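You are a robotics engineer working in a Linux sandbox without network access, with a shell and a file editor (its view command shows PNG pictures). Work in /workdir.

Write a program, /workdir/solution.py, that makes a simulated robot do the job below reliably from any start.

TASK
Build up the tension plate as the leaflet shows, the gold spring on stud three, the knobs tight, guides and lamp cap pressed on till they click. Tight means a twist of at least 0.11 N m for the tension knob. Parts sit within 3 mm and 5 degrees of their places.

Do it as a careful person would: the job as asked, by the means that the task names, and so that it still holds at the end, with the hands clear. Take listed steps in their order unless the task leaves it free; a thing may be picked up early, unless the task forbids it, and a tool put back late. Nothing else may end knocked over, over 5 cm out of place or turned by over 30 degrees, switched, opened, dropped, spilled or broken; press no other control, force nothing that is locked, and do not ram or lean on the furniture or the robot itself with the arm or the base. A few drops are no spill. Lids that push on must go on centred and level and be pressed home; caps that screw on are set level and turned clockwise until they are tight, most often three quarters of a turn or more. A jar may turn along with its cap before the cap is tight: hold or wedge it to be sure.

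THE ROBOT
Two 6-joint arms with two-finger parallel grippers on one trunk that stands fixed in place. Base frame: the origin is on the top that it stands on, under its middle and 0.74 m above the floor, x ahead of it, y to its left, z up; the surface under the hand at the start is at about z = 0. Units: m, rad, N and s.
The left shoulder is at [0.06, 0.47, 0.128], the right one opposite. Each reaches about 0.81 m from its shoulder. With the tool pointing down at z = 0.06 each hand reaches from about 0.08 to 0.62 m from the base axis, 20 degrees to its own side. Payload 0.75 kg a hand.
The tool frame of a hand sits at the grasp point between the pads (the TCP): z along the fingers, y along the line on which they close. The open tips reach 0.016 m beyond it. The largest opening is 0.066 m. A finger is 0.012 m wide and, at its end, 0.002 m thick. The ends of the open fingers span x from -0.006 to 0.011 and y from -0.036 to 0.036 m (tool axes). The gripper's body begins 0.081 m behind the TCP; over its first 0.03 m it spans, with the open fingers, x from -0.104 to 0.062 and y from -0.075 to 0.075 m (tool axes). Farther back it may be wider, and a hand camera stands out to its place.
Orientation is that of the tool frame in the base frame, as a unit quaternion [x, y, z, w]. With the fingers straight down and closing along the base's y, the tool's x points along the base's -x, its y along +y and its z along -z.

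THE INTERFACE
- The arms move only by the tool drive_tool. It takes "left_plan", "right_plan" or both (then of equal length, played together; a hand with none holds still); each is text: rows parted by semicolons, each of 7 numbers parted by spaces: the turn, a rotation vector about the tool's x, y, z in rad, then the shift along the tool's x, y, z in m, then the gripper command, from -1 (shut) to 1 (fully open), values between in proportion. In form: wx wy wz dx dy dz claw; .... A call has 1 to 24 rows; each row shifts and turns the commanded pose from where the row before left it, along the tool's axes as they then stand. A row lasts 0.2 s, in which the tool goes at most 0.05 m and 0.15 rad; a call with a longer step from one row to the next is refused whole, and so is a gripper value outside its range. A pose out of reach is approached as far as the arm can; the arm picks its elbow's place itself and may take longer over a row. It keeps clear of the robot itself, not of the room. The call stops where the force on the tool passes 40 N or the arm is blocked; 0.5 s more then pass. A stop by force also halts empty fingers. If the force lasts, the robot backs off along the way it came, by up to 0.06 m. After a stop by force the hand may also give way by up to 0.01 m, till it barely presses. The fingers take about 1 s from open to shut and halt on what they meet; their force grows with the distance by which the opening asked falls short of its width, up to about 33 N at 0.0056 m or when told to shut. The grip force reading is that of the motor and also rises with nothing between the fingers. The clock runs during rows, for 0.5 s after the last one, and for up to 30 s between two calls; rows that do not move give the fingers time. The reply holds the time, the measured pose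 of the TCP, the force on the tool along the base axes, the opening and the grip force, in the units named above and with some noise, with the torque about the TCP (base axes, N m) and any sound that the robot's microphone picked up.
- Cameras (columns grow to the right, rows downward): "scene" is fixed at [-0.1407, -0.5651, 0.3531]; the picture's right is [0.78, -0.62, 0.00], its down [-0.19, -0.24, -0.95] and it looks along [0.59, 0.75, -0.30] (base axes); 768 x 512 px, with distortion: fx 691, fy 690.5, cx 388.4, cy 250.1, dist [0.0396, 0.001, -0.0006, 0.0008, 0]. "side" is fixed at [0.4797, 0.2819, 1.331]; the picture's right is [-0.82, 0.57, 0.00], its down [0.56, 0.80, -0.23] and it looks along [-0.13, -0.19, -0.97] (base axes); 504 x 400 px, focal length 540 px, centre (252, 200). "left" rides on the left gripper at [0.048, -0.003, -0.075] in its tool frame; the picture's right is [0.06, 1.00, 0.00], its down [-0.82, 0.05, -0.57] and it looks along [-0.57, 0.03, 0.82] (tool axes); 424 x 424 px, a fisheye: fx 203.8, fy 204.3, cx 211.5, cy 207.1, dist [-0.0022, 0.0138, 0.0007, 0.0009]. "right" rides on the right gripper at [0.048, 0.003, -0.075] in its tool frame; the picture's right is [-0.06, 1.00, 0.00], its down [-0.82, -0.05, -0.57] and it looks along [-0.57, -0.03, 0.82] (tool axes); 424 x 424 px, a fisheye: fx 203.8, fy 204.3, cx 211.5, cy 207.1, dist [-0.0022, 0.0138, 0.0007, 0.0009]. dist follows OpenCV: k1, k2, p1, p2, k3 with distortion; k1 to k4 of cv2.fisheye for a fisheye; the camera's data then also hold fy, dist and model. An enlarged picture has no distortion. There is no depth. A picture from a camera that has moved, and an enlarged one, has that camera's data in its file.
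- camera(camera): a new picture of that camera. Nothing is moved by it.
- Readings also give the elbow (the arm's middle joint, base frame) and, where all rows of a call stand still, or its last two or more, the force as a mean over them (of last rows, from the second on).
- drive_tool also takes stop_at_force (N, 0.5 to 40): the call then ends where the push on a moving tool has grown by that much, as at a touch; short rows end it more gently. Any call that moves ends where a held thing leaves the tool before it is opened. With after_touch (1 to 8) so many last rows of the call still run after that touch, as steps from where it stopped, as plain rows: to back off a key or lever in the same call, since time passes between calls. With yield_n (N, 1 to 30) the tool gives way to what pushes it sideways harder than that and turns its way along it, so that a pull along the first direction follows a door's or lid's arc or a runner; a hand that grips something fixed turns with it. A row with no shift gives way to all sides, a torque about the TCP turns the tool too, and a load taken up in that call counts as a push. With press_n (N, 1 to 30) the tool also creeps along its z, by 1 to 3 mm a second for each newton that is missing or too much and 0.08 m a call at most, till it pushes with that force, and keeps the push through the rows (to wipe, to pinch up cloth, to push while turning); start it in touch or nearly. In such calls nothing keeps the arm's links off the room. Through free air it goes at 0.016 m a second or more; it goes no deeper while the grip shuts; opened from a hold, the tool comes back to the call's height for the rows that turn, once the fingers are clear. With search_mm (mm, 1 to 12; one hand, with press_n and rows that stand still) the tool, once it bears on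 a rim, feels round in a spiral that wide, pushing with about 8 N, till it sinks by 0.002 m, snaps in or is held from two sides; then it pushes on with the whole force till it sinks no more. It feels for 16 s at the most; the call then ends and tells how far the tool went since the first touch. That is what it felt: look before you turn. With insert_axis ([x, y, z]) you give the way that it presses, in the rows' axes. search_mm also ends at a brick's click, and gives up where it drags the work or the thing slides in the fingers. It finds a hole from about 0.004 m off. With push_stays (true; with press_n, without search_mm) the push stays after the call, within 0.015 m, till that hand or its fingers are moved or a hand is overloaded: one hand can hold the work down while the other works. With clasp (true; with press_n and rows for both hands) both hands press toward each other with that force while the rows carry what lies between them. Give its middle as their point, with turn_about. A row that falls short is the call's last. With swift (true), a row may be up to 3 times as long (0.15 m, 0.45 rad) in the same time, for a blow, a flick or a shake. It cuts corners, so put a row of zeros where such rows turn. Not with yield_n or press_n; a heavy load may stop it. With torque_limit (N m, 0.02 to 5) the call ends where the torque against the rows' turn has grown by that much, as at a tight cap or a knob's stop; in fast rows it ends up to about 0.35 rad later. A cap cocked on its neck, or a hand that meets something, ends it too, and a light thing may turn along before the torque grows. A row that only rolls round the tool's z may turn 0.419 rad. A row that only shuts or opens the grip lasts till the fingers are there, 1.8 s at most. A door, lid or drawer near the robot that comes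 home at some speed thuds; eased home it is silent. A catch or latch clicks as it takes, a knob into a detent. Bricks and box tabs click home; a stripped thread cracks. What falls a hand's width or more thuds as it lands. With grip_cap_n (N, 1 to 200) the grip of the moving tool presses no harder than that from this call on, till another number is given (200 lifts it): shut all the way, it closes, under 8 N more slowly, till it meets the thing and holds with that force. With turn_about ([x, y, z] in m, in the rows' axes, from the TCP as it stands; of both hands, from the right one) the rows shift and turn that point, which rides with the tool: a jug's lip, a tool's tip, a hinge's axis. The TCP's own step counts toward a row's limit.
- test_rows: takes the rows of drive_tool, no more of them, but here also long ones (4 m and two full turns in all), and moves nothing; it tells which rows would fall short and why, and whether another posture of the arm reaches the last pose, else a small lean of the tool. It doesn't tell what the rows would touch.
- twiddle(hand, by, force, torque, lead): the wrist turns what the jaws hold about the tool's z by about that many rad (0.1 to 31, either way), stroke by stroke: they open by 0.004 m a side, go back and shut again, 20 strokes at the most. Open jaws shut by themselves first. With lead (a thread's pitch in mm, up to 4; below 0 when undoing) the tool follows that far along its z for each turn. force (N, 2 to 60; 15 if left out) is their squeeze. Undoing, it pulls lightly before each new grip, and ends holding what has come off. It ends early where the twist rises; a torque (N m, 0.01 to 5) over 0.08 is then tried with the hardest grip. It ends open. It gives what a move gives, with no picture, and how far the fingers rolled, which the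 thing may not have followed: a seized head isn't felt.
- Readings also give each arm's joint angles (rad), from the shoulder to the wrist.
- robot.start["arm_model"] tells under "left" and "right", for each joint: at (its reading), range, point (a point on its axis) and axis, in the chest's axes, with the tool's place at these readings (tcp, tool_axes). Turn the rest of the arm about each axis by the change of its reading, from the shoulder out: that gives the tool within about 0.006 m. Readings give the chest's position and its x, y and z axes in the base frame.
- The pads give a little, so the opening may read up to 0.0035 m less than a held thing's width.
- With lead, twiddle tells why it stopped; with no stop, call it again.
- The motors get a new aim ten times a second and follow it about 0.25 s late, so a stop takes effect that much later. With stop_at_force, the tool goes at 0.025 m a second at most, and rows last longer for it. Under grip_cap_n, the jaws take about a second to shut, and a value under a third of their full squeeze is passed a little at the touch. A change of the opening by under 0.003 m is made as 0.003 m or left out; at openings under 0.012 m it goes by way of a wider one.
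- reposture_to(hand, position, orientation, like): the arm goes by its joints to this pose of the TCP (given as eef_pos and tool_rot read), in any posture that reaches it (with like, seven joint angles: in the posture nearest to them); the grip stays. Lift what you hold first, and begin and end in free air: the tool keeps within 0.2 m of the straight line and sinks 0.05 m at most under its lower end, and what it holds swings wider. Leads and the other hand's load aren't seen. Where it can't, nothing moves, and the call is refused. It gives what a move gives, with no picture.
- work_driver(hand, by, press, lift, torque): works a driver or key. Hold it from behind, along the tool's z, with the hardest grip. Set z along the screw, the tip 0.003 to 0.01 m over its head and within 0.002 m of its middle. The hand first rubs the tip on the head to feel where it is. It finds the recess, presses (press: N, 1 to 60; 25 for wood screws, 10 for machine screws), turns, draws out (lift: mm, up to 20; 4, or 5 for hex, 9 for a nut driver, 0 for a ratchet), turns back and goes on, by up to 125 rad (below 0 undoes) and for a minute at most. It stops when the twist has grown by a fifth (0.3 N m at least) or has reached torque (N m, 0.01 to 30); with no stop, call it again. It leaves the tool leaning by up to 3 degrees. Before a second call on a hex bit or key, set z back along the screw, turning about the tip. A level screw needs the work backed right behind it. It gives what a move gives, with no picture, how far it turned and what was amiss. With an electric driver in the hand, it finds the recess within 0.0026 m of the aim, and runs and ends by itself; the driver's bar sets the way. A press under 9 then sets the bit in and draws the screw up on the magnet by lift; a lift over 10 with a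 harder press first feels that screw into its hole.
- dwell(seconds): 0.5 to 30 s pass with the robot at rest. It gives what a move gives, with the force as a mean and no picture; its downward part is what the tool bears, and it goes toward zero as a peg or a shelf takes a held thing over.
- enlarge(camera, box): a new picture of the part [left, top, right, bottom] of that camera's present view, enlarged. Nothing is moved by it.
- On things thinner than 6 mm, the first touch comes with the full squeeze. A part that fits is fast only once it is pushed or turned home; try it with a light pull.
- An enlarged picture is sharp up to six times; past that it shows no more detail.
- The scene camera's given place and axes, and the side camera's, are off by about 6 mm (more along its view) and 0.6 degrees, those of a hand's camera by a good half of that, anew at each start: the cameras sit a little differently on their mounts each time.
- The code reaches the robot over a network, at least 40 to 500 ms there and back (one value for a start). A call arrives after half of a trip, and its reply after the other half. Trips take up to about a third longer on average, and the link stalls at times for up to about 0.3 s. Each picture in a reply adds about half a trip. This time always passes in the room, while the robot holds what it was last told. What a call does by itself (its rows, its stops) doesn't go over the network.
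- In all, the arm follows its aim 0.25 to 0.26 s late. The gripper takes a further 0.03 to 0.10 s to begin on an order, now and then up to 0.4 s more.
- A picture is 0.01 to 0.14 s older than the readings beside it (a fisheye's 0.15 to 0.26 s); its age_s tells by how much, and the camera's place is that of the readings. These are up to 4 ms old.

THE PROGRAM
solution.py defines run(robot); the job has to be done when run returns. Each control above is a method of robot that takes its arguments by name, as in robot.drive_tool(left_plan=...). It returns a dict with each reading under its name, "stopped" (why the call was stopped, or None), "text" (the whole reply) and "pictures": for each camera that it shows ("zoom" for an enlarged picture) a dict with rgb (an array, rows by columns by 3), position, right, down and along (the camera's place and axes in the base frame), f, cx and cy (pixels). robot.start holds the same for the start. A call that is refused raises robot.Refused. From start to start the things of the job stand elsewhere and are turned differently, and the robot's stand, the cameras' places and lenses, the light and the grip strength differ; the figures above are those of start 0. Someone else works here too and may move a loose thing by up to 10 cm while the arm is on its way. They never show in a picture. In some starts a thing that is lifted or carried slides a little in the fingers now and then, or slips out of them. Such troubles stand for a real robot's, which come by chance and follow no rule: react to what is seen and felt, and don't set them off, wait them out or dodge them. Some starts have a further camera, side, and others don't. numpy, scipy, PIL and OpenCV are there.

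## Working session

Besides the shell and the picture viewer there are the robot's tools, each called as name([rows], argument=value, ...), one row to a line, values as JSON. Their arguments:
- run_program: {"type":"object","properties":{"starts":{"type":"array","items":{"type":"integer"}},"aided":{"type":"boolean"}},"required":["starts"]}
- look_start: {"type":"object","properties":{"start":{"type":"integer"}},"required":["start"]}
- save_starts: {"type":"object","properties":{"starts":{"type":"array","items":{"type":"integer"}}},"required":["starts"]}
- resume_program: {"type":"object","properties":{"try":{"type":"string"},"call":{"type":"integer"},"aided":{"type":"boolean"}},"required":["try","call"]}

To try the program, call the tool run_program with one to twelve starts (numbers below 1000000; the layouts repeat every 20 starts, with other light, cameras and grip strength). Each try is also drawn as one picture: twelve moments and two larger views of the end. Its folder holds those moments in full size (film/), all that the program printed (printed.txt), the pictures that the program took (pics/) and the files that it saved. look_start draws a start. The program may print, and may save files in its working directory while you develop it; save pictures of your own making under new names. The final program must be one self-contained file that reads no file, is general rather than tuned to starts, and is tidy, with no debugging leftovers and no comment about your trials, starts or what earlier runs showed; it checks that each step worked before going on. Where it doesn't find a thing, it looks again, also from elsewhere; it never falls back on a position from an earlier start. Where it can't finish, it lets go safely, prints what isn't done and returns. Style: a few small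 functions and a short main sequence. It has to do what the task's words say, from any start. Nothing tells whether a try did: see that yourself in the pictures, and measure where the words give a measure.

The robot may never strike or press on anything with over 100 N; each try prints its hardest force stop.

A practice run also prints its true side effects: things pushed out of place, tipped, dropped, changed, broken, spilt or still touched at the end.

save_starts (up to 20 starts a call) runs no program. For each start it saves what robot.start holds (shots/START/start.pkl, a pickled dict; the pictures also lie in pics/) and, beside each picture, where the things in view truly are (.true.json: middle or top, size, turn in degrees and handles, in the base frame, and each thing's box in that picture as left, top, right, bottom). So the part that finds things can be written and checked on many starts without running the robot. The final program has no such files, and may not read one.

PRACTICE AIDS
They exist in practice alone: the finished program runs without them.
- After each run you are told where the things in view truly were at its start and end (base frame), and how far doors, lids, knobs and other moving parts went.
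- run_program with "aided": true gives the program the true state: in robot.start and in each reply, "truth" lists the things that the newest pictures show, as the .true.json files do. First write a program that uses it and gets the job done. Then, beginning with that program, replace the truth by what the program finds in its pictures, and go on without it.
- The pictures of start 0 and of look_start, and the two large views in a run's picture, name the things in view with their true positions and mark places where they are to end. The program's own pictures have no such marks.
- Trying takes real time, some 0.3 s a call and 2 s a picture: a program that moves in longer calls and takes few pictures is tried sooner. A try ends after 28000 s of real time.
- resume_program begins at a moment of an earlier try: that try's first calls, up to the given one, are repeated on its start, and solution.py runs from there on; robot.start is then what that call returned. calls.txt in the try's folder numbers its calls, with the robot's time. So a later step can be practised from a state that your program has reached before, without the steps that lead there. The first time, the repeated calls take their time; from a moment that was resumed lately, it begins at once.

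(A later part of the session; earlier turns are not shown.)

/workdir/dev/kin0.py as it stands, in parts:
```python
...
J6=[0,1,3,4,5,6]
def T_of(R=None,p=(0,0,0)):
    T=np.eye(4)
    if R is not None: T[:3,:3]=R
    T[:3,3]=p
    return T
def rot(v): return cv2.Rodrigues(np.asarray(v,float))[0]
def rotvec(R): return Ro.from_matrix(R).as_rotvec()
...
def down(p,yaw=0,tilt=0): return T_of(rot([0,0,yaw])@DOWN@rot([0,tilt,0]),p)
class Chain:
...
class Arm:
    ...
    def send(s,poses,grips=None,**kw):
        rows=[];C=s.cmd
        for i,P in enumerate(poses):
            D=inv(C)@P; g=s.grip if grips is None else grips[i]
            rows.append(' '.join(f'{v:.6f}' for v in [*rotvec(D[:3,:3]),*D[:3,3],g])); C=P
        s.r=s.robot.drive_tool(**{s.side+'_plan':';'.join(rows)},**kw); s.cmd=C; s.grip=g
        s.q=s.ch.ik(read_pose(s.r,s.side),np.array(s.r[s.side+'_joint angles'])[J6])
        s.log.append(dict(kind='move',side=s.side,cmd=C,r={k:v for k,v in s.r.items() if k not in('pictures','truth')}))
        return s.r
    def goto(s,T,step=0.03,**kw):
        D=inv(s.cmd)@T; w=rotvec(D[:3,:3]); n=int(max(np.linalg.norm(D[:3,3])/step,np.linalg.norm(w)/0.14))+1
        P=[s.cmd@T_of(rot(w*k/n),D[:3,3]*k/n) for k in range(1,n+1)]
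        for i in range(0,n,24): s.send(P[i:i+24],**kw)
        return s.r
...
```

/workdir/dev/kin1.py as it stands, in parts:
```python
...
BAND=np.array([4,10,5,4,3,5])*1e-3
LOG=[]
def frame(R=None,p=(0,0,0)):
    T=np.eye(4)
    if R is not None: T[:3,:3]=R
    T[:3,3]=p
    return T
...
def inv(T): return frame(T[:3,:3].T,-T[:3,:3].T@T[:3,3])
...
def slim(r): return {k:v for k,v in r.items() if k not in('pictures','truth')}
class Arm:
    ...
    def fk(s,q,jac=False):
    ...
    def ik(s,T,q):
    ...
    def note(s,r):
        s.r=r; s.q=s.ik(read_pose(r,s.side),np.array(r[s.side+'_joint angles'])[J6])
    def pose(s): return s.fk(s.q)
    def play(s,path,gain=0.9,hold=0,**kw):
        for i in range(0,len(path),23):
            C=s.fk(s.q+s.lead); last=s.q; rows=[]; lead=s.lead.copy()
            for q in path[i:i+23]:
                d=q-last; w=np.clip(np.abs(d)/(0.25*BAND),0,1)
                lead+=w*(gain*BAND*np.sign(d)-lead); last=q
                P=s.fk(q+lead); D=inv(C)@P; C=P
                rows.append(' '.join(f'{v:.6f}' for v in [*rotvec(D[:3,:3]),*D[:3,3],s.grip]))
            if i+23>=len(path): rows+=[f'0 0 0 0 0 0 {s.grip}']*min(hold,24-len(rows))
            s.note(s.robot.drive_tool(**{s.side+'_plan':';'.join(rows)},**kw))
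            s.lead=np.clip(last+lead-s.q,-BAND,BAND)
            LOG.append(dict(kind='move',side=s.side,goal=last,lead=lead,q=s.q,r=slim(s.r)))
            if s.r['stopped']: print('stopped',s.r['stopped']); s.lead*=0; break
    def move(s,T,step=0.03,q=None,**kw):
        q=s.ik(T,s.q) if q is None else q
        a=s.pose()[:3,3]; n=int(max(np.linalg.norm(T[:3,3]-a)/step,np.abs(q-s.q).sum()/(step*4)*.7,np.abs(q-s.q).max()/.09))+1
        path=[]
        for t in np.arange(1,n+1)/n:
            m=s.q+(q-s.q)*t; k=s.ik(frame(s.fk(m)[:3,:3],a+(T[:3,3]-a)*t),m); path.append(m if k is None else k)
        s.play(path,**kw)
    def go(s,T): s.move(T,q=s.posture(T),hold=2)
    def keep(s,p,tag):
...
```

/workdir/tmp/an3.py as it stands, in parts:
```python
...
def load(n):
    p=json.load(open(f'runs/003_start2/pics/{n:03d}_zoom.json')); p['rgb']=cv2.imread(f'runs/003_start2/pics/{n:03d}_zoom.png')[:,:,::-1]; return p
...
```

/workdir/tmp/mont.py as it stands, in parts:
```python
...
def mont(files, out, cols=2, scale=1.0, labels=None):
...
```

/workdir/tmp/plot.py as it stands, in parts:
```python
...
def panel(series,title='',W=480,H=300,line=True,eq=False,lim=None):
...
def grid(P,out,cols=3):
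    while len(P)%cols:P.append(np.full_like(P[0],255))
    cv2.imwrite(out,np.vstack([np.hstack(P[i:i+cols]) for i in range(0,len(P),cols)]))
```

run_program(starts=[1,2,6,13], aided=true)

```text
start 1: the program ran to its end; ended at 489 s after 259 calls; force stops 0; side effects: none; picture: runs/008_start1/film.png
truly, at the start (base frame, m): tension plate middle [0.383, 0.142, 0.039], turned -176.0 degrees; felt washer middle [0.29, 0.385, 0.027], turned -1.0 degrees; tension disc middle [0.36, 0.383, 0.029], turned -1.0 degrees; spring seat middle [0.43, 0.382, 0.029], turned -1.0 degrees; spring middle [0.351, -0.211, 0.03], turned -1.0 degrees; felt washer middle [0.289, 0.323, 0.027], turned -1.0 degrees; tension disc middle [0.359, 0.321, 0.029], turned -1.0 degrees; spring seat middle [0.429, 0.32, 0.029], turned -1.0 degrees; spring middle [0.353, -0.087, 0.03], turned -1.0 degrees; felt washer middle [0.288, 0.261, 0.027], turned -1.0 degrees; tension disc middle [0.358, 0.259, 0.029], turned -1.0 degrees; spring seat middle [0.428, 0.258, 0.029], turned -1.0 degrees; spring middle [0.352, -0.149, 0.03], turned -1.0 degrees; tension knob middle [0.423, -0.088, 0.031], turned -1.0 degrees; thread guide middle [0.209, 0.021, 0.012], turned 125.0 degrees; tension knob middle [0.422, -0.15, 0.031], turned -1.0 degrees
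truly, at the end (base frame, m): tension plate middle [0.383, 0.142, 0.039], turned -176.0 degrees; felt washer middle [0.29, 0.385, 0.027], turned -1.0 degrees; tension disc middle [0.36, 0.383, 0.029], turned -1.0 degrees; spring seat middle [0.43, 0.382, 0.029], turned -1.0 degrees; spring middle [0.351, -0.211, 0.03], turned -1.0 degrees; felt washer middle [0.289, 0.323, 0.027], turned -1.0 degrees; tension disc middle [0.359, 0.321, 0.029], turned -1.0 degrees; spring seat middle [0.429, 0.32, 0.029], turned -1.0 degrees; spring middle [0.353, -0.087, 0.03], turned -1.0 degrees; felt washer middle [0.288, 0.261, 0.027], turned -1.0 degrees; tension disc middle [0.358, 0.259, 0.029], turned -1.0 degrees; spring seat middle [0.428, 0.258, 0.029], turned -1.0 degrees; spring middle [0.352, -0.149, 0.03], turned -1.0 degrees; tension knob middle [0.423, -0.088, 0.031], turned -1.0 degrees; thread guide middle [0.209, 0.021, 0.012], turned 125.0 degrees; tension knob middle [0.422, -0.15, 0.031], turned -1.0 degrees

start 2: the program ran to its end; ended at 438 s after 266 calls; force stops 0; side effects: none; picture: runs/008_start2/film.png
truly, at the start (base frame, m): tension plate middle [0.326, 0.01, 0.039], turned -87.0 degrees; felt washer middle [0.248, 0.303, 0.027], turned 3.0 degrees; tension disc middle [0.318, 0.307, 0.029], turned 3.0 degrees; spring seat middle [0.388, 0.311, 0.029], turned 3.0 degrees; spring middle [0.354, -0.286, 0.03], turned 3.0 degrees; felt washer middle [0.252, 0.241, 0.027], turned 3.0 degrees; tension disc middle [0.322, 0.245, 0.029], turned 3.0 degrees; spring seat middle [0.392, 0.25, 0.029], turned 3.0 degrees; spring middle [0.346, -0.162, 0.03], turned 3.0 degrees; felt washer middle [0.256, 0.179, 0.027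], turned 3.0 degrees; tension disc middle [0.325, 0.184, 0.029], turned 3.0 degrees; spring seat middle [0.395, 0.188, 0.029], turned 3.0 degrees; spring middle [0.35, -0.224, 0.03], turned 3.0 degrees; tension knob middle [0.416, -0.158, 0.031], turned 3.0 degrees; thread guide middle [0.175, -0.248, 0.006], turned 177.0 degrees; tension knob middle [0.42, -0.22, 0.031], turned 3.0 degrees
truly, at the end (base frame, m): tension plate middle [0.326, 0.01, 0.039], turned -87.0 degrees; felt washer middle [0.248, 0.303, 0.027], turned 3.0 degrees; tension disc middle [0.318, 0.307, 0.029], turned 3.0 degrees; spring seat middle [0.388, 0.311, 0.029], turned 3.0 degrees; spring middle [0.354, -0.286, 0.03], turned 3.0 degrees; felt washer middle [0.252, 0.241, 0.027], turned 3.0 degrees; tension disc middle [0.322, 0.245, 0.029], turned 3.0 degrees; spring seat middle [0.392, 0.25, 0.029], turned 3.0 degrees; spring middle [0.346, -0.162, 0.03], turned 3.0 degrees; felt washer middle [0.256, 0.179, 0.027], turned 3.0 degrees; tension disc middle [0.325, 0.184, 0.029], turned 3.0 degrees; spring seat middle [0.395, 0.188, 0.029], turned 3.0 degrees; spring middle [0.35, -0.224, 0.03], turned 3.0 degrees; tension knob middle [0.416, -0.158, 0.031], turned 3.0 degrees; thread guide middle [0.175, -0.248, 0.006], turned 177.0 degrees; tension knob middle [0.42, -0.22, 0.031], turned 3.0 degrees

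start 6: the program ran to its end; ended at 554 s after 263 calls; force stops 0; side effects: none; picture: runs/008_start6/film.png
truly, at the start (base frame, m): tension plate middle [0.374, 0.139, 0.039], turned 112.0 degrees; felt washer middle [0.281, 0.44, 0.027], turned 0.0 degrees; tension disc middle [0.351, 0.44, 0.029], turned 0.0 degrees; spring seat middle [0.421, 0.44, 0.029], turned 0.0 degrees; spring middle [0.353, -0.154, 0.03], turned 0.0 degrees; felt washer middle [0.281, 0.378, 0.027], turned 0.0 degrees; tension disc middle [0.351, 0.378, 0.029], turned 0.0 degrees; spring seat middle [0.421, 0.378, 0.029], turned 0.0 degrees; spring middle [0.352, -0.03, 0.03], turned 0.0 degrees; felt washer middle [0.282, 0.316, 0.027], turned 0.0 degrees; tension disc middle [0.352, 0.316, 0.029], turned 0.0 degrees; spring seat middle [0.422, 0.316, 0.029], turned 0.0 degrees; spring middle [0.352, -0.092, 0.03], turned 0.0 degrees; tension knob middle [0.422, -0.03, 0.031], turned 0.0 degrees; thread guide middle [0.19, 0.189, 0.013], turned -164.0 degrees; tension knob middle [0.422, -0.092, 0.031], turned 0.0 degrees
truly, at the end (base frame, m): tension plate middle [0.374, 0.139, 0.039], turned 112.0 degrees; felt washer middle [0.281, 0.44, 0.027], turned 0.0 degrees; tension disc middle [0.351, 0.44, 0.029], turned 0.0 degrees; spring seat middle [0.421, 0.44, 0.029], turned 0.0 degrees; spring middle [0.353, -0.154, 0.03], turned 0.0 degrees; felt washer middle [0.281, 0.378, 0.027], turned 0.0 degrees; tension disc middle [0.351, 0.378, 0.029], turned 0.0 degrees; spring seat middle [0.421, 0.378, 0.029], turned 0.0 degrees; spring middle [0.352, -0.03, 0.03], turned 0.0 degrees; felt washer middle [0.282, 0.316, 0.027], turned 0.0 degrees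; tension disc middle [0.352, 0.316, 0.029], turned 0.0 degrees; spring seat middle [0.422, 0.316, 0.029], turned 0.0 degrees; spring middle [0.352, -0.092, 0.03], turned 0.0 degrees; tension knob middle [0.422, -0.03, 0.031], turned 0.0 degrees; thread guide middle [0.19, 0.189, 0.013], turned -164.0 degrees; tension knob middle [0.422, -0.092, 0.031], turned 0.0 degrees

start 13: the program ran to its end; ended at 454 s after 265 calls; force stops 0; side effects: none; picture: runs/008_start13/film.png
truly, at the start (base frame, m): tension plate middle [0.337, 0.054, 0.039], turned -91.0 degrees; felt washer middle [0.283, 0.352, 0.027], turned -1.0 degrees; tension disc middle [0.353, 0.351, 0.029], turned -1.0 degrees; spring seat middle [0.423, 0.349, 0.029], turned -1.0 degrees; spring middle [0.34, -0.243, 0.03], turned -1.0 degrees; felt washer middle [0.282, 0.29, 0.027], turned -1.0 degrees; tension disc middle [0.352, 0.289, 0.029], turned -1.0 degrees; spring seat middle [0.422, 0.287, 0.029], turned -1.0 degrees; spring middle [0.343, -0.119, 0.03], turned -1.0 degrees; felt washer middle [0.281, 0.228, 0.027], turned -1.0 degrees; tension disc middle [0.351, 0.227, 0.029], turned -1.0 degrees; spring seat middle [0.421, 0.225, 0.029], turned -1.0 degrees; spring middle [0.342, -0.181, 0.03], turned -1.0 degrees; tension knob middle [0.413, -0.121, 0.031], turned -1.0 degrees; thread guide middle [0.484, -0.279, 0.013], turned 98.0 degrees; tension knob middle [0.412, -0.183, 0.031], turned -1.0 degrees
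truly, at the end (base frame, m): tension plate middle [0.337, 0.054, 0.039], turned -91.0 degrees; felt washer middle [0.283, 0.352, 0.027], turned -1.0 degrees; tension disc middle [0.353, 0.351, 0.029], turned -1.0 degrees; spring seat middle [0.423, 0.349, 0.029], turned -1.0 degrees; spring middle [0.34, -0.243, 0.03], turned -1.0 degrees; felt washer middle [0.282, 0.29, 0.027], turned -1.0 degrees; tension disc middle [0.352, 0.289, 0.029], turned -1.0 degrees; spring seat middle [0.422, 0.287, 0.029], turned -1.0 degrees; spring middle [0.343, -0.119, 0.03], turned -1.0 degrees; felt washer middle [0.281, 0.228, 0.027], turned -1.0 degrees; tension disc middle [0.351, 0.227, 0.029], turned -1.0 degrees; spring seat middle [0.421, 0.225, 0.029], turned -1.0 degrees; spring middle [0.342, -0.181, 0.03], turned -1.0 degrees; tension knob middle [0.413, -0.121, 0.031], turned -1.0 degrees; thread guide middle [0.484, -0.279, 0.013], turned 98.0 degrees; tension knob middle [0.412, -0.183, 0.031], turned -1.0 degrees
```

```bash
cd /workdir; ls runs; du -sh runs/*
```

```text
002_start2
003_start2
004_start0
005_start0
006_start0
007_start0
008_start1
008_start13
008_start2
008_start6
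5.9M	runs/002_start2
16M	runs/003_start2
9.0M	runs/004_start0
104M	runs/005_start0
163M	runs/006_start0
6.1M	runs/007_start0
52M	runs/008_start1
50M	runs/008_start13
52M	runs/008_start2
50M	runs/008_start6
```

```bash
cd /workdir; cat > tmp/an7.py <<'E'
exec(open('dev/kin1.py').read()); import sys; sys.path.append('tmp'); from mont import mont
for s in (1,2,6,13):
    log=pickle.load(open(f'runs/008_start{s}/log.pkl','rb')); A=Arm(None,'left',log[0]['r'])
    for tag,n in (('settle',5),('descend',8)):
        E=np.array([[np.array(e['r']['left_eef_pos'])-e['T'][:3,3] for e in log if e.get('tag')==tag and e['i']==i] for i in range(n)])*1e3
        print(s,tag,'xy rms',np.sqrt((E[...,:2]**2).sum(-1).mean(1)).round(2),'max',np.linalg.norm(E[...,:2],axis=-1).max(1).round(1),'z',np.sqrt((E[...,2]**2).mean(1)).round(1))
log=pickle.load(open(f'runs/008_start6/log.pkl','rb'))
mont([e['pic']['rgb'][:,:,::-1] for e in log if e['kind']=='pic' and e['tag'].startswith('fing')][:6]+[e['pic']['rgb'][:,:,::-1] for e in log if e['kind']=='pic' and e['tag'].startswith('surv')][1::2],'tmp/a.png',4,1)
E
python3 tmp/an7.py
```

```text
1 settle xy rms [1.83 1.39 1.24 1.25 1.09] max [3.3 2.3 2.1 2.5 1.7] z [2.1 0.8 0.8 1.1 0.8]
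1 descend xy rms [1.33 0.78 0.9  0.79 0.76 1.03 0.85 1.  ] max [2.7 1.3 1.4 1.4 1.4 1.7 1.7 1.7] z [1.3 0.8 1.1 0.5 0.8 0.8 0.6 1.4]
2 settle xy rms [1.44 1.25 1.54 1.01 1.01] max [3.2 1.6 3.4 2.1 2.3] z [1.  0.7 0.9 0.9 0.8]
2 descend xy rms [1.63 1.34 0.78 0.77 0.98 0.7  0.87 0.89] max [2.8 1.9 1.2 1.6 2.1 1.4 1.8 1.5] z [1.6 1.  1.  0.8 0.7 0.5 1.  0.8]
6 settle xy rms [0.83 1.59 1.06 0.78 1.06] max [1.3 2.8 1.8 1.7 2.3] z [1.3 1.1 1.2 0.9 0.5]
6 descend xy rms [1.44 1.03 0.78 0.69 0.81 0.91 0.79 0.7 ] max [2.2 1.4 1.6 1.2 1.2 1.8 1.3 1.2] z [1.5 0.7 0.7 0.9 1.  0.6 0.9 0.9]
13 settle xy rms [1.31 1.49 1.85 0.83 1.15] max [3.1 2.4 2.5 1.5 2.2] z [1.2 1.1 0.9 0.8 0.6]
13 descend xy rms [1.35 1.03 0.83 0.77 1.04 0.65 0.95 0.81] max [2.2 1.8 1.6 1.4 1.8 1.1 2.  1.5] z [1.4 1.  0.9 0.8 0.9 0.7 0.7 0.8]
```

View /workdir/tmp/a.png

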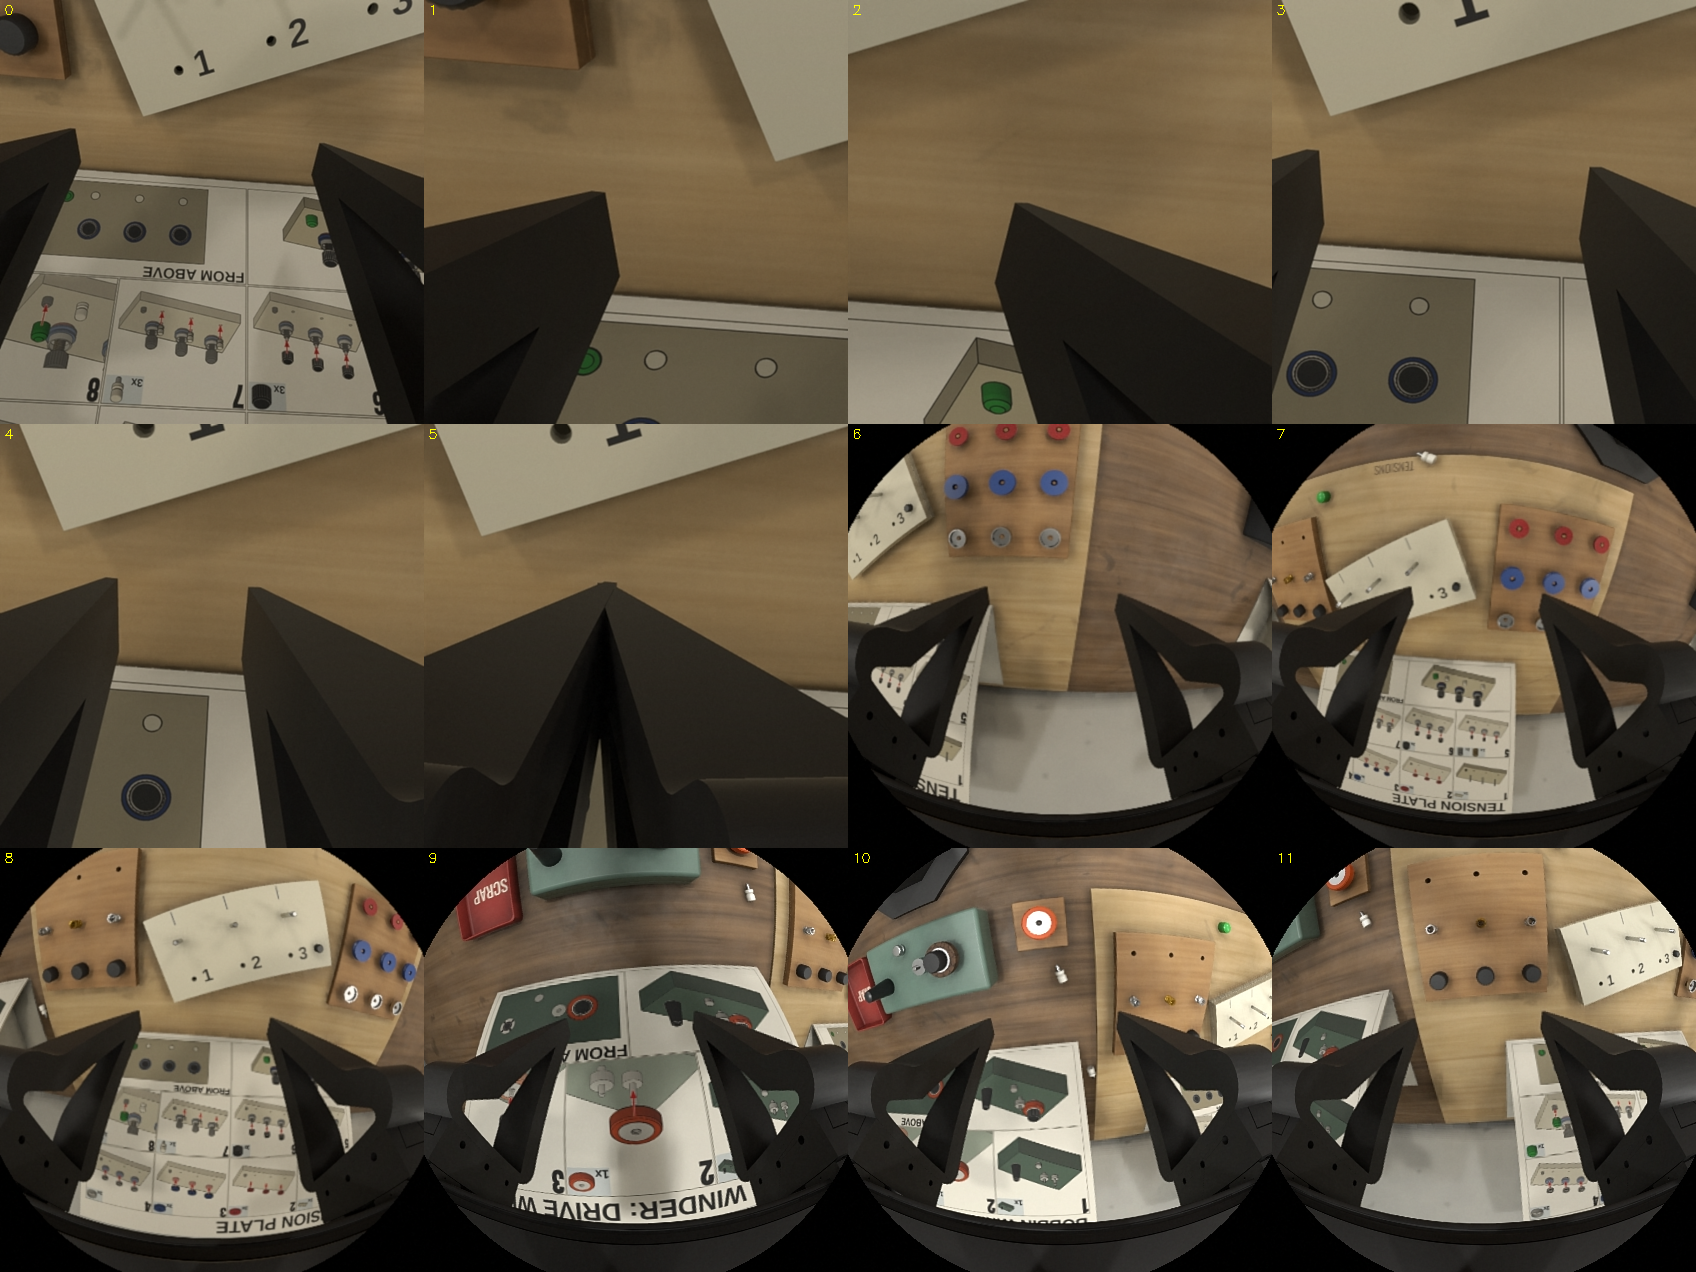

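```bash
cd /workdir; cat > tmp/an8.py <<'E'
exec(open('dev/kin1.py').read()); import sys; sys.path.append('tmp'); from plot import *
X=[];Y=[];Z=[]
for s in (1,2,6,13):
    log=pickle.load(open(f'runs/008_start{s}/log.pkl','rb')); A=Arm(None,'left',log[0]['r'])
    C=A.pose(); q=A.q; lead=np.zeros(6); x=[];y=[];z=[]
    for e in log:
        if e['kind']!='move' or e['side']!='left': continue
        C=C@inv(A.fk(q+lead))@A.fk(e['goal']+e['lead']); qc=A.ik(C,e['q'])
        if e.get('tag'): x.append(qc-q); y.append(e['q']-q); z.append(qc-e['q'])
        q=e['q']; lead=np.clip(e['goal']+e['lead']-q,-BAND,BAND)
    x=np.array(x);z=np.array(z); m=np.median(z,0); print(s,(m*1e3).round(1), (z.std(0)*1e3).round(1))
    X.append(x*1e3);Y.append(np.array(y)*1e3)
grid([panel([(X[k][:,j],Y[k][:,j]) for k in range(4)],f'j{j} lead vs move',line=False,W=560,H=400,lim=(-24,24,-16,16)) for j in range(6)],'tmp/a.png')
E
python3 tmp/an8.py
```

```text
1 [-0.1  8.3 -2.8 -6.2  4.1  0.8] [4.3 6.9 6.3 6.  4.1 7.1]
2 [-1.8 -4.4 10.4 11.  -5.3 -6.6] [4.2 9.1 6.4 4.8 3.8 4.8]
6 [ 1.6  8.2  0.5 -7.4  4.9  1.3] [4.3 7.9 6.7 5.6 4.5 5.9]
13 [  6.4  16.7  -5.1 -10.2  -1.9   1.2] [5.4 7.2 5.6 4.9 2.9 6.7]
```

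View /workdir/tmp/a.png

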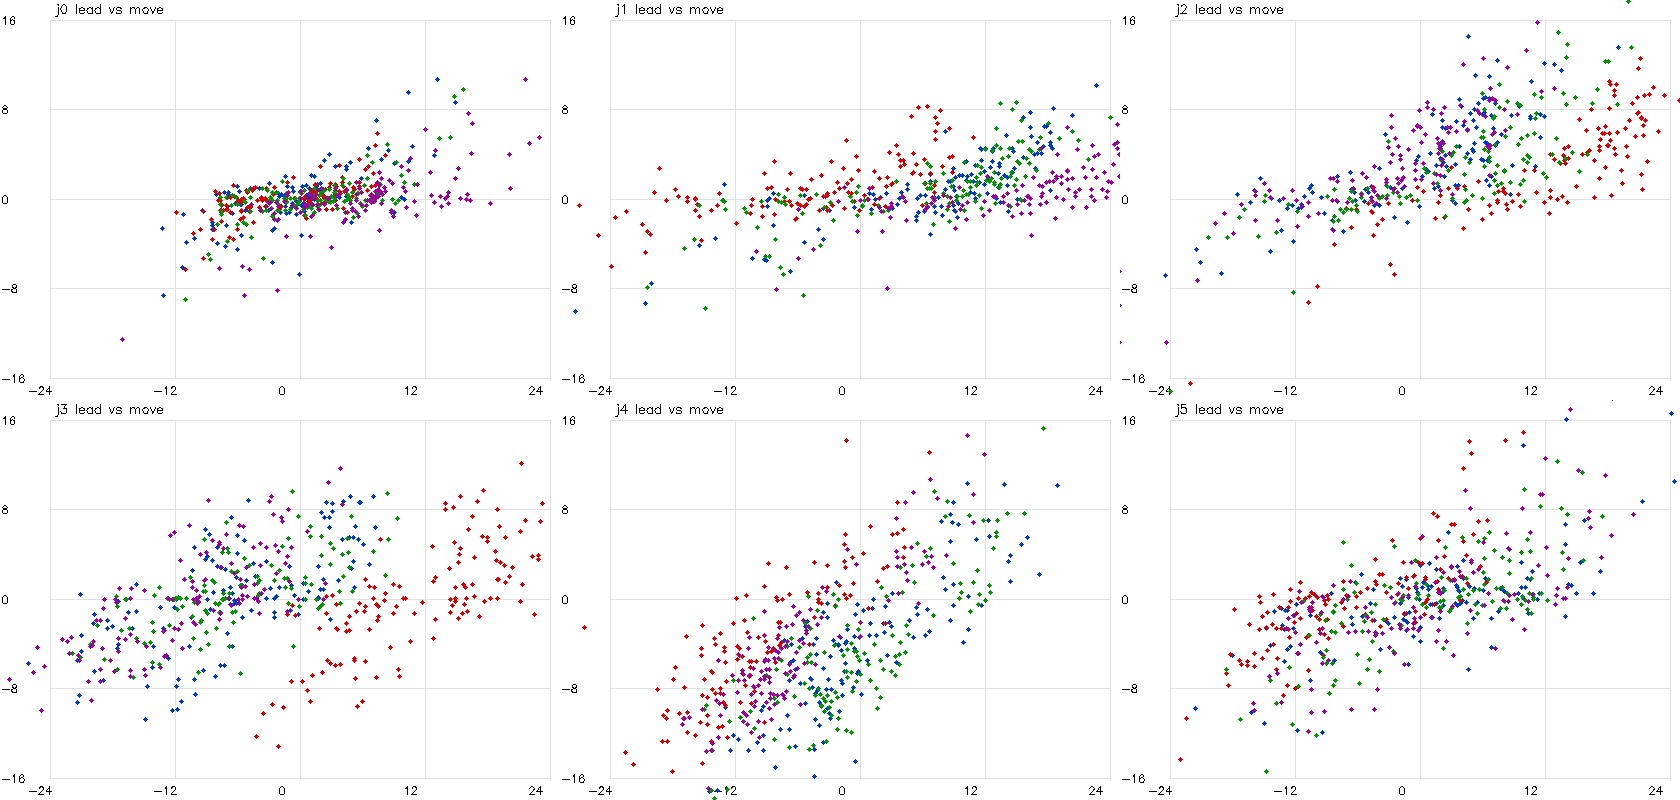

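```bash
cd /workdir; cat > dev/exp1.py <<'E'
def run(robot):
    log=[dict(kind='start',r={k:v for k,v in robot.start.items() if k!='pictures'})]
    L=Arm(robot,'left',log)
    try:
        L.goto(down((.37,.14,.11),0)); robot.dwell(seconds=10)
        for k in range(30): L.send([T_of(p=[0,0,.00002*(-1)**k])@L.cmd]); log[-1]['j']=0
        q=L.ch.ik(L.cmd,L.q)
        for n,j in enumerate((0,1,3,4)):
            for k in range(60):
                q[j]+=[.0004,.0008,0,.0008,.0008][j]*(1 if k<40 else -1)
                L.send([L.ch.fk(q)]); log[-1]['j']=n+1
            robot.dwell(seconds=5)
        for k in range(40):
            P=[]
            for i in range(8): q[4]+=.0003; P.append(L.ch.fk(q))
            L.send(P); log[-1]['j']=5
    finally:
        pickle.dump(log,open('log.pkl','wb'))
E
cat dev/kin0.py dev/exp1.py > solution.py; cat > tmp/an5.py <<'E'
import sys; sys.path+=['dev','tmp']
from kin0 import *; from plot import *; import glob
log=pickle.load(open(sorted(glob.glob('runs/*/log.pkl'))[-1],'rb'))
ch=Chain(log[0]['r'],'left');P=[]
for j in sorted({e['j'] for e in log if 'j' in e}):
    E=[e for e in log if e.get('j')==j]
    t=np.arange(len(E)); d=np.array([np.array(e['r']['left_eef_pos']) for e in E])*1e3; d-=d[0]
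    c=np.array([e['cmd'][:3,3] for e in E])*1e3;c-=c[0]
    P.append(panel([(t,d[:,i]) for i in range(3)]+[(t,c[:,i]) for i in range(3)],f'{j} pos xyz, cmd'))
    dq=np.array([np.array(e['r']['left_joint angles'])[J6] for e in E])*1e3;dq-=dq[0]
    P.append(panel([(t,dq[:,i]) for i in range(6)],f'{j} q'))
grid(P,'tmp/a.png',4)
E
```

```text
(no output)
```

run_program(starts=[6])

```text
start 6: the program ran to its end; ended at 451 s after 316 calls; force stops 0; side effects: none; picture: runs/009_start6/film.png
truly, at the start (base frame, m): tension plate middle [0.374, 0.139, 0.039], turned 112.0 degrees; felt washer middle [0.281, 0.44, 0.027], turned 0.0 degrees; tension disc middle [0.351, 0.44, 0.029], turned 0.0 degrees; spring seat middle [0.421, 0.44, 0.029], turned 0.0 degrees; spring middle [0.353, -0.154, 0.03], turned 0.0 degrees; felt washer middle [0.281, 0.378, 0.027], turned 0.0 degrees; tension disc middle [0.351, 0.378, 0.029], turned 0.0 degrees; spring seat middle [0.421, 0.378, 0.029], turned 0.0 degrees; spring middle [0.352, -0.03, 0.03], turned 0.0 degrees; felt washer middle [0.282, 0.316, 0.027], turned 0.0 degrees; tension disc middle [0.352, 0.316, 0.029], turned 0.0 degrees; spring seat middle [0.422, 0.316, 0.029], turned 0.0 degrees; spring middle [0.352, -0.092, 0.03], turned 0.0 degrees; tension knob middle [0.422, -0.03, 0.031], turned 0.0 degrees; thread guide middle [0.19, 0.189, 0.013], turned -164.0 degrees; tension knob middle [0.422, -0.092, 0.031], turned 0.0 degrees
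truly, at the end (base frame, m): tension plate middle [0.374, 0.139, 0.039], turned 112.0 degrees; felt washer middle [0.281, 0.44, 0.027], turned 0.0 degrees; tension disc middle [0.351, 0.44, 0.029], turned 0.0 degrees; spring seat middle [0.421, 0.44, 0.029], turned 0.0 degrees; spring middle [0.353, -0.154, 0.03], turned 0.0 degrees; felt washer middle [0.281, 0.378, 0.027], turned 0.0 degrees; tension disc middle [0.351, 0.378, 0.029], turned 0.0 degrees; spring seat middle [0.421, 0.378, 0.029], turned 0.0 degrees; spring middle [0.352, -0.03, 0.03], turned 0.0 degrees; felt washer middle [0.282, 0.316, 0.027], turned 0.0 degrees; tension disc middle [0.352, 0.316, 0.029], turned 0.0 degrees; spring seat middle [0.422, 0.316, 0.029], turned 0.0 degrees; spring middle [0.352, -0.092, 0.03], turned 0.0 degrees; tension knob middle [0.422, -0.03, 0.031], turned 0.0 degrees; thread guide middle [0.19, 0.189, 0.013], turned -164.0 degrees; tension knob middle [0.422, -0.092, 0.031], turned 0.0 degrees
```

```bash
cd /workdir; python3 tmp/an5.py
```

```text
(no output)
```

View /workdir/tmp/a.png

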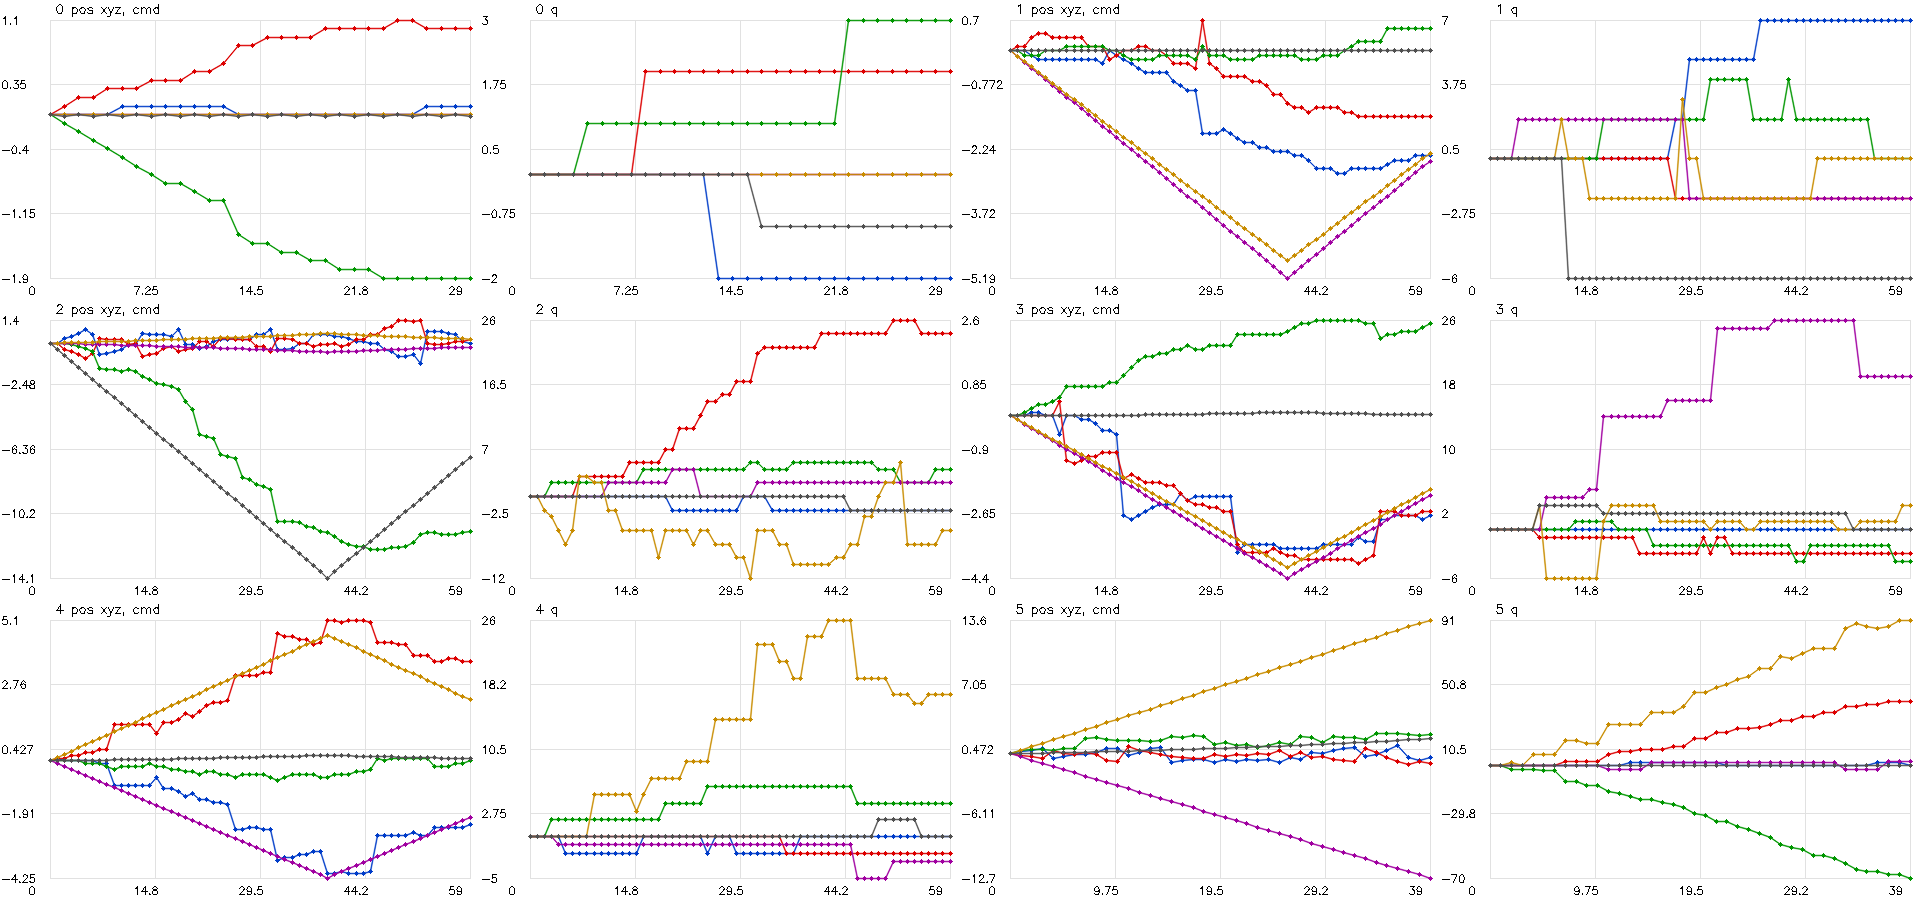

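```bash
cd /workdir; python3 - <<'E'
s=open('dev/kin0.py').read()
s=s.replace("""rows.append(' '.join(f'{v:.6f}' for v in [*rotvec(D[:3,:3]),*D[:3,3],g])); C=P""","""v=np.round([*rotvec(D[:3,:3]),*D[:3,3]],4); rows.append(' '.join(f'{x:.4f}' for x in [*v,g])); C=C@T_of(rot(v[:3]),v[3:])""")
open('dev/kin0.py','w').write(s)
E
cat > dev/exp1.py <<'E'
def run(robot):
    log=[dict(kind='start',r={k:v for k,v in robot.start.items() if k!='pictures'})]
    L=Arm(robot,'left',log)
    W=T_of(rot([0,0,.04]))
    try:
        L.goto(down((.37,.14,.11),0)); robot.dwell(seconds=10)
        q=L.ch.ik(L.cmd,L.q)
        for n,j in enumerate((0,1,2,3,4)):
            for k in range(60):
                q[j]+=[.0005,.001,.0008,.0008,.0008][j]*(1 if k<30 else -1)
                L.send([L.ch.fk(q)@W,L.ch.fk(q)]); log[-1]['j']=n
            robot.dwell(seconds=5)
        A=L.cmd.copy(); B=T_of(p=[-.01,.01,.02])@A
        for k in range(25):
            L.goto(B); L.send([T_of(p=np.array([-.01,.01,.02])*(1-t/8))@A@(W if t%2 else np.eye(4)) for t in range(1,9)]); log[-1]['j']=5
    finally:
        pickle.dump(log,open('log.pkl','wb'))
E
cat dev/kin0.py dev/exp1.py > solution.py
```

```text
(no output)
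```

run_program(starts=[6])

```text
start 6: the program ran to its end; ended at 546 s after 357 calls; force stops 0; side effects: none; picture: runs/010_start6/film.png
truly, at the start (base frame, m): tension plate middle [0.374, 0.139, 0.039], turned 112.0 degrees; felt washer middle [0.281, 0.44, 0.027], turned 0.0 degrees; tension disc middle [0.351, 0.44, 0.029], turned 0.0 degrees; spring seat middle [0.421, 0.44, 0.029], turned 0.0 degrees; spring middle [0.353, -0.154, 0.03], turned 0.0 degrees; felt washer middle [0.281, 0.378, 0.027], turned 0.0 degrees; tension disc middle [0.351, 0.378, 0.029], turned 0.0 degrees; spring seat middle [0.421, 0.378, 0.029], turned 0.0 degrees; spring middle [0.352, -0.03, 0.03], turned 0.0 degrees; felt washer middle [0.282, 0.316, 0.027], turned 0.0 degrees; tension disc middle [0.352, 0.316, 0.029], turned 0.0 degrees; spring seat middle [0.422, 0.316, 0.029], turned 0.0 degrees; spring middle [0.352, -0.092, 0.03], turned 0.0 degrees; tension knob middle [0.422, -0.03, 0.031], turned 0.0 degrees; thread guide middle [0.19, 0.189, 0.013], turned -164.0 degrees; tension knob middle [0.422, -0.092, 0.031], turned 0.0 degrees
truly, at the end (base frame, m): tension plate middle [0.374, 0.139, 0.039], turned 112.0 degrees; felt washer middle [0.281, 0.44, 0.027], turned 0.0 degrees; tension disc middle [0.351, 0.44, 0.029], turned 0.0 degrees; spring seat middle [0.421, 0.44, 0.029], turned 0.0 degrees; spring middle [0.353, -0.154, 0.03], turned 0.0 degrees; felt washer middle [0.281, 0.378, 0.027], turned 0.0 degrees; tension disc middle [0.351, 0.378, 0.029], turned 0.0 degrees; spring seat middle [0.421, 0.378, 0.029], turned 0.0 degrees; spring middle [0.352, -0.03, 0.03], turned 0.0 degrees; felt washer middle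 [0.282, 0.316, 0.027], turned 0.0 degrees; tension disc middle [0.352, 0.316, 0.029], turned 0.0 degrees; spring seat middle [0.422, 0.316, 0.029], turned 0.0 degrees; spring middle [0.352, -0.092, 0.03], turned 0.0 degrees; tension knob middle [0.422, -0.03, 0.031], turned 0.0 degrees; thread guide middle [0.19, 0.189, 0.013], turned -164.0 degrees; tension knob middle [0.422, -0.092, 0.031], turned 0.0 degrees
```

```bash
cd /workdir; python3 tmp/an5.py
```

```text
(no output)
```

View /workdir/tmp/a.png

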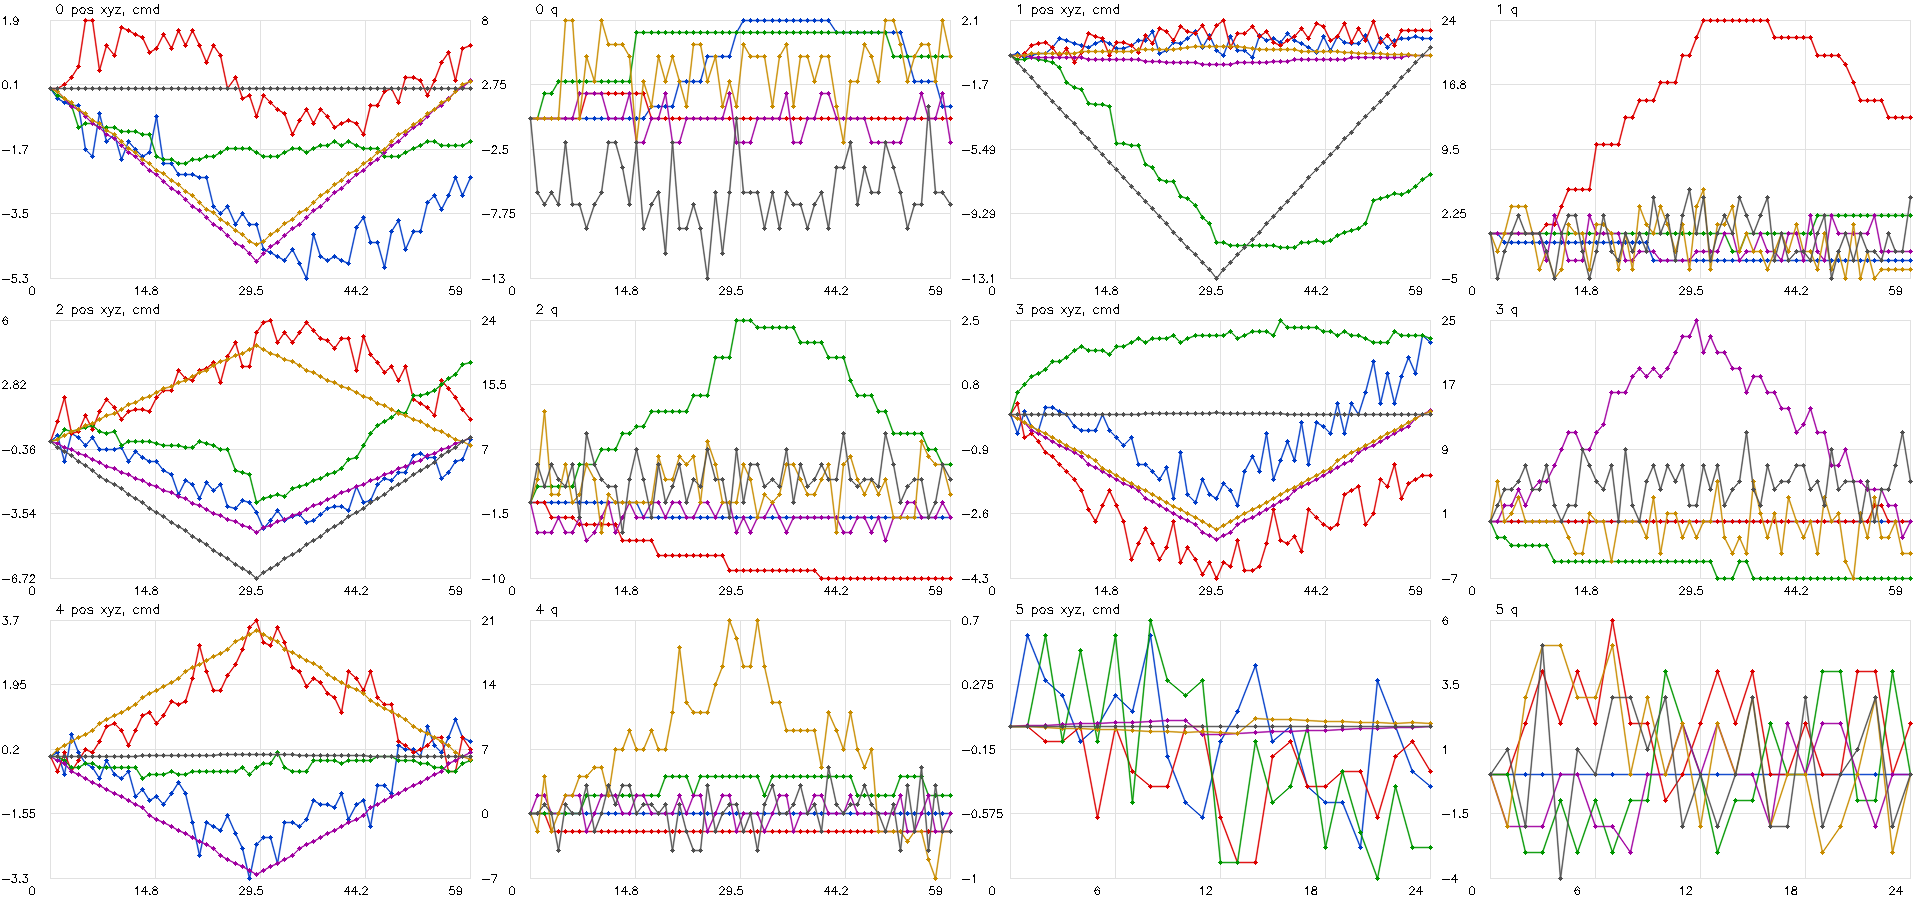

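```bash
cd /workdir; python3 - <<'E'
s=open('dev/kin1.py').read()
s=s.replace("""P=s.fk(q+lead); D=inv(C)@P; C=P
                rows.append(' '.join(f'{v:.6f}' for v in [*rotvec(D[:3,:3]),*D[:3,3],s.grip]))""","""D=inv(C)@s.fk(q+lead); v=np.round([*rotvec(D[:3,:3]),*D[:3,3]],4); C=C@frame(rot(v[:3]),v[3:])
                rows.append(' '.join(f'{x:.4f}' for x in [*v,s.grip]))""")
s=s.replace("    def go(s,T)","""    def creep(s,p,gain=1,lg=.9,mask=(1,1,1,0,0,0),thr=.25,band=BAND,n=1,hold=0,kz=1):
        T=s.pose(); e=(p-T[:3,3])*[gain,gain,kz]; d=s.ik(frame(p=e)@T,s.q)-s.q
        w=np.clip(np.abs(d)/(thr*band),0,1)*mask
        lead=s.lead+w*(lg*band*np.sign(d)-s.lead)*(lg>0)*(np.sign(d)*s.lead<lg*band)
        D=inv(s.fk(s.q+s.lead))@s.fk(s.q+d+lead); v=np.round(np.r_[rotvec(D[:3,:3]),D[:3,3]]/n,4)
        last=s.q+d
        s.note(s.robot.drive_tool(**{s.side+'_plan':';'.join([' '.join(f'{x:.4f}' for x in [*v,s.grip])]*n+[f'0 0 0 0 0 0 {s.grip}']*hold)}))
        s.lead=np.clip(last+lead-s.q,-band,band)
        LOG.append(dict(kind='move',side=s.side,goal=last,lead=lead,q=s.q,r=slim(s.r)))
    def go(s,T)""")
open('dev/kin1.py','w').write(s)
E
cat > dev/exp3.py <<'E'
V=[dict(lg=0),dict(lg=.9),dict(lg=.6),dict(lg=.9,gain=.6),dict(lg=.9,mask=(1,0,0,0,0,0)),dict(lg=.8,gain=.7,hold=2),dict(lg=.8,gain=.7,thr=.5,band=BAND*1.3),dict(lg=0,gain=.6)]
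def run(robot):
    LOG.append(dict(kind='start',r=slim(robot.start)))
    A=Arm(robot,'left'); rng=np.random.default_rng(int(robot.start['left_eef_pos'][1]*1e4))
    try:
        for k in range(5):
          for v,kw in enumerate(V):
            T=down((rng.uniform(.25,.42),rng.uniform(.06,.3),.13),rng.uniform(-1,1)); A.go(frame(p=(0,0,.025))@T); A.move(T,step=.005,hold=1)
            p=T[:3,3]+[*rng.normal(0,.0015,2),0]
            for i in range(12):
                p=p-[0,0,.0015]; A.creep(p,**kw); LOG[-1].update(tag=v,p=p,i=i)
    finally:
        pickle.dump(LOG,open('log.pkl','wb'))
E
cat dev/kin1.py dev/exp3.py > solution.py; cat > tmp/an9.py <<'E'
import pickle,glob,numpy as np,sys
logs=[pickle.load(open(f,'rb')) for f in glob.glob(f'runs/{sys.argv[1]}_*/log.pkl')]
L=[e for l in logs for e in l if 'i' in e]
for v in sorted({e['tag'] for e in L}):
    E=np.array([[np.array(e['r']['left_eef_pos'])-e['p'] for e in L if e['tag']==v and e['i']==i] for i in range(12)])*1e3
    r=np.linalg.norm(E[...,:2],axis=-1)
    print(v,'xy rms',np.sqrt((r**2).mean(1)).round(2),'late rms',np.sqrt((r[5:]**2).mean()).round(2),'p95',np.percentile(r[5:],95).round(2),'z',E[5:,:,2].mean().round(2),E[5:,:,2].std().round(2))
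E
```

```text
(no output)
```

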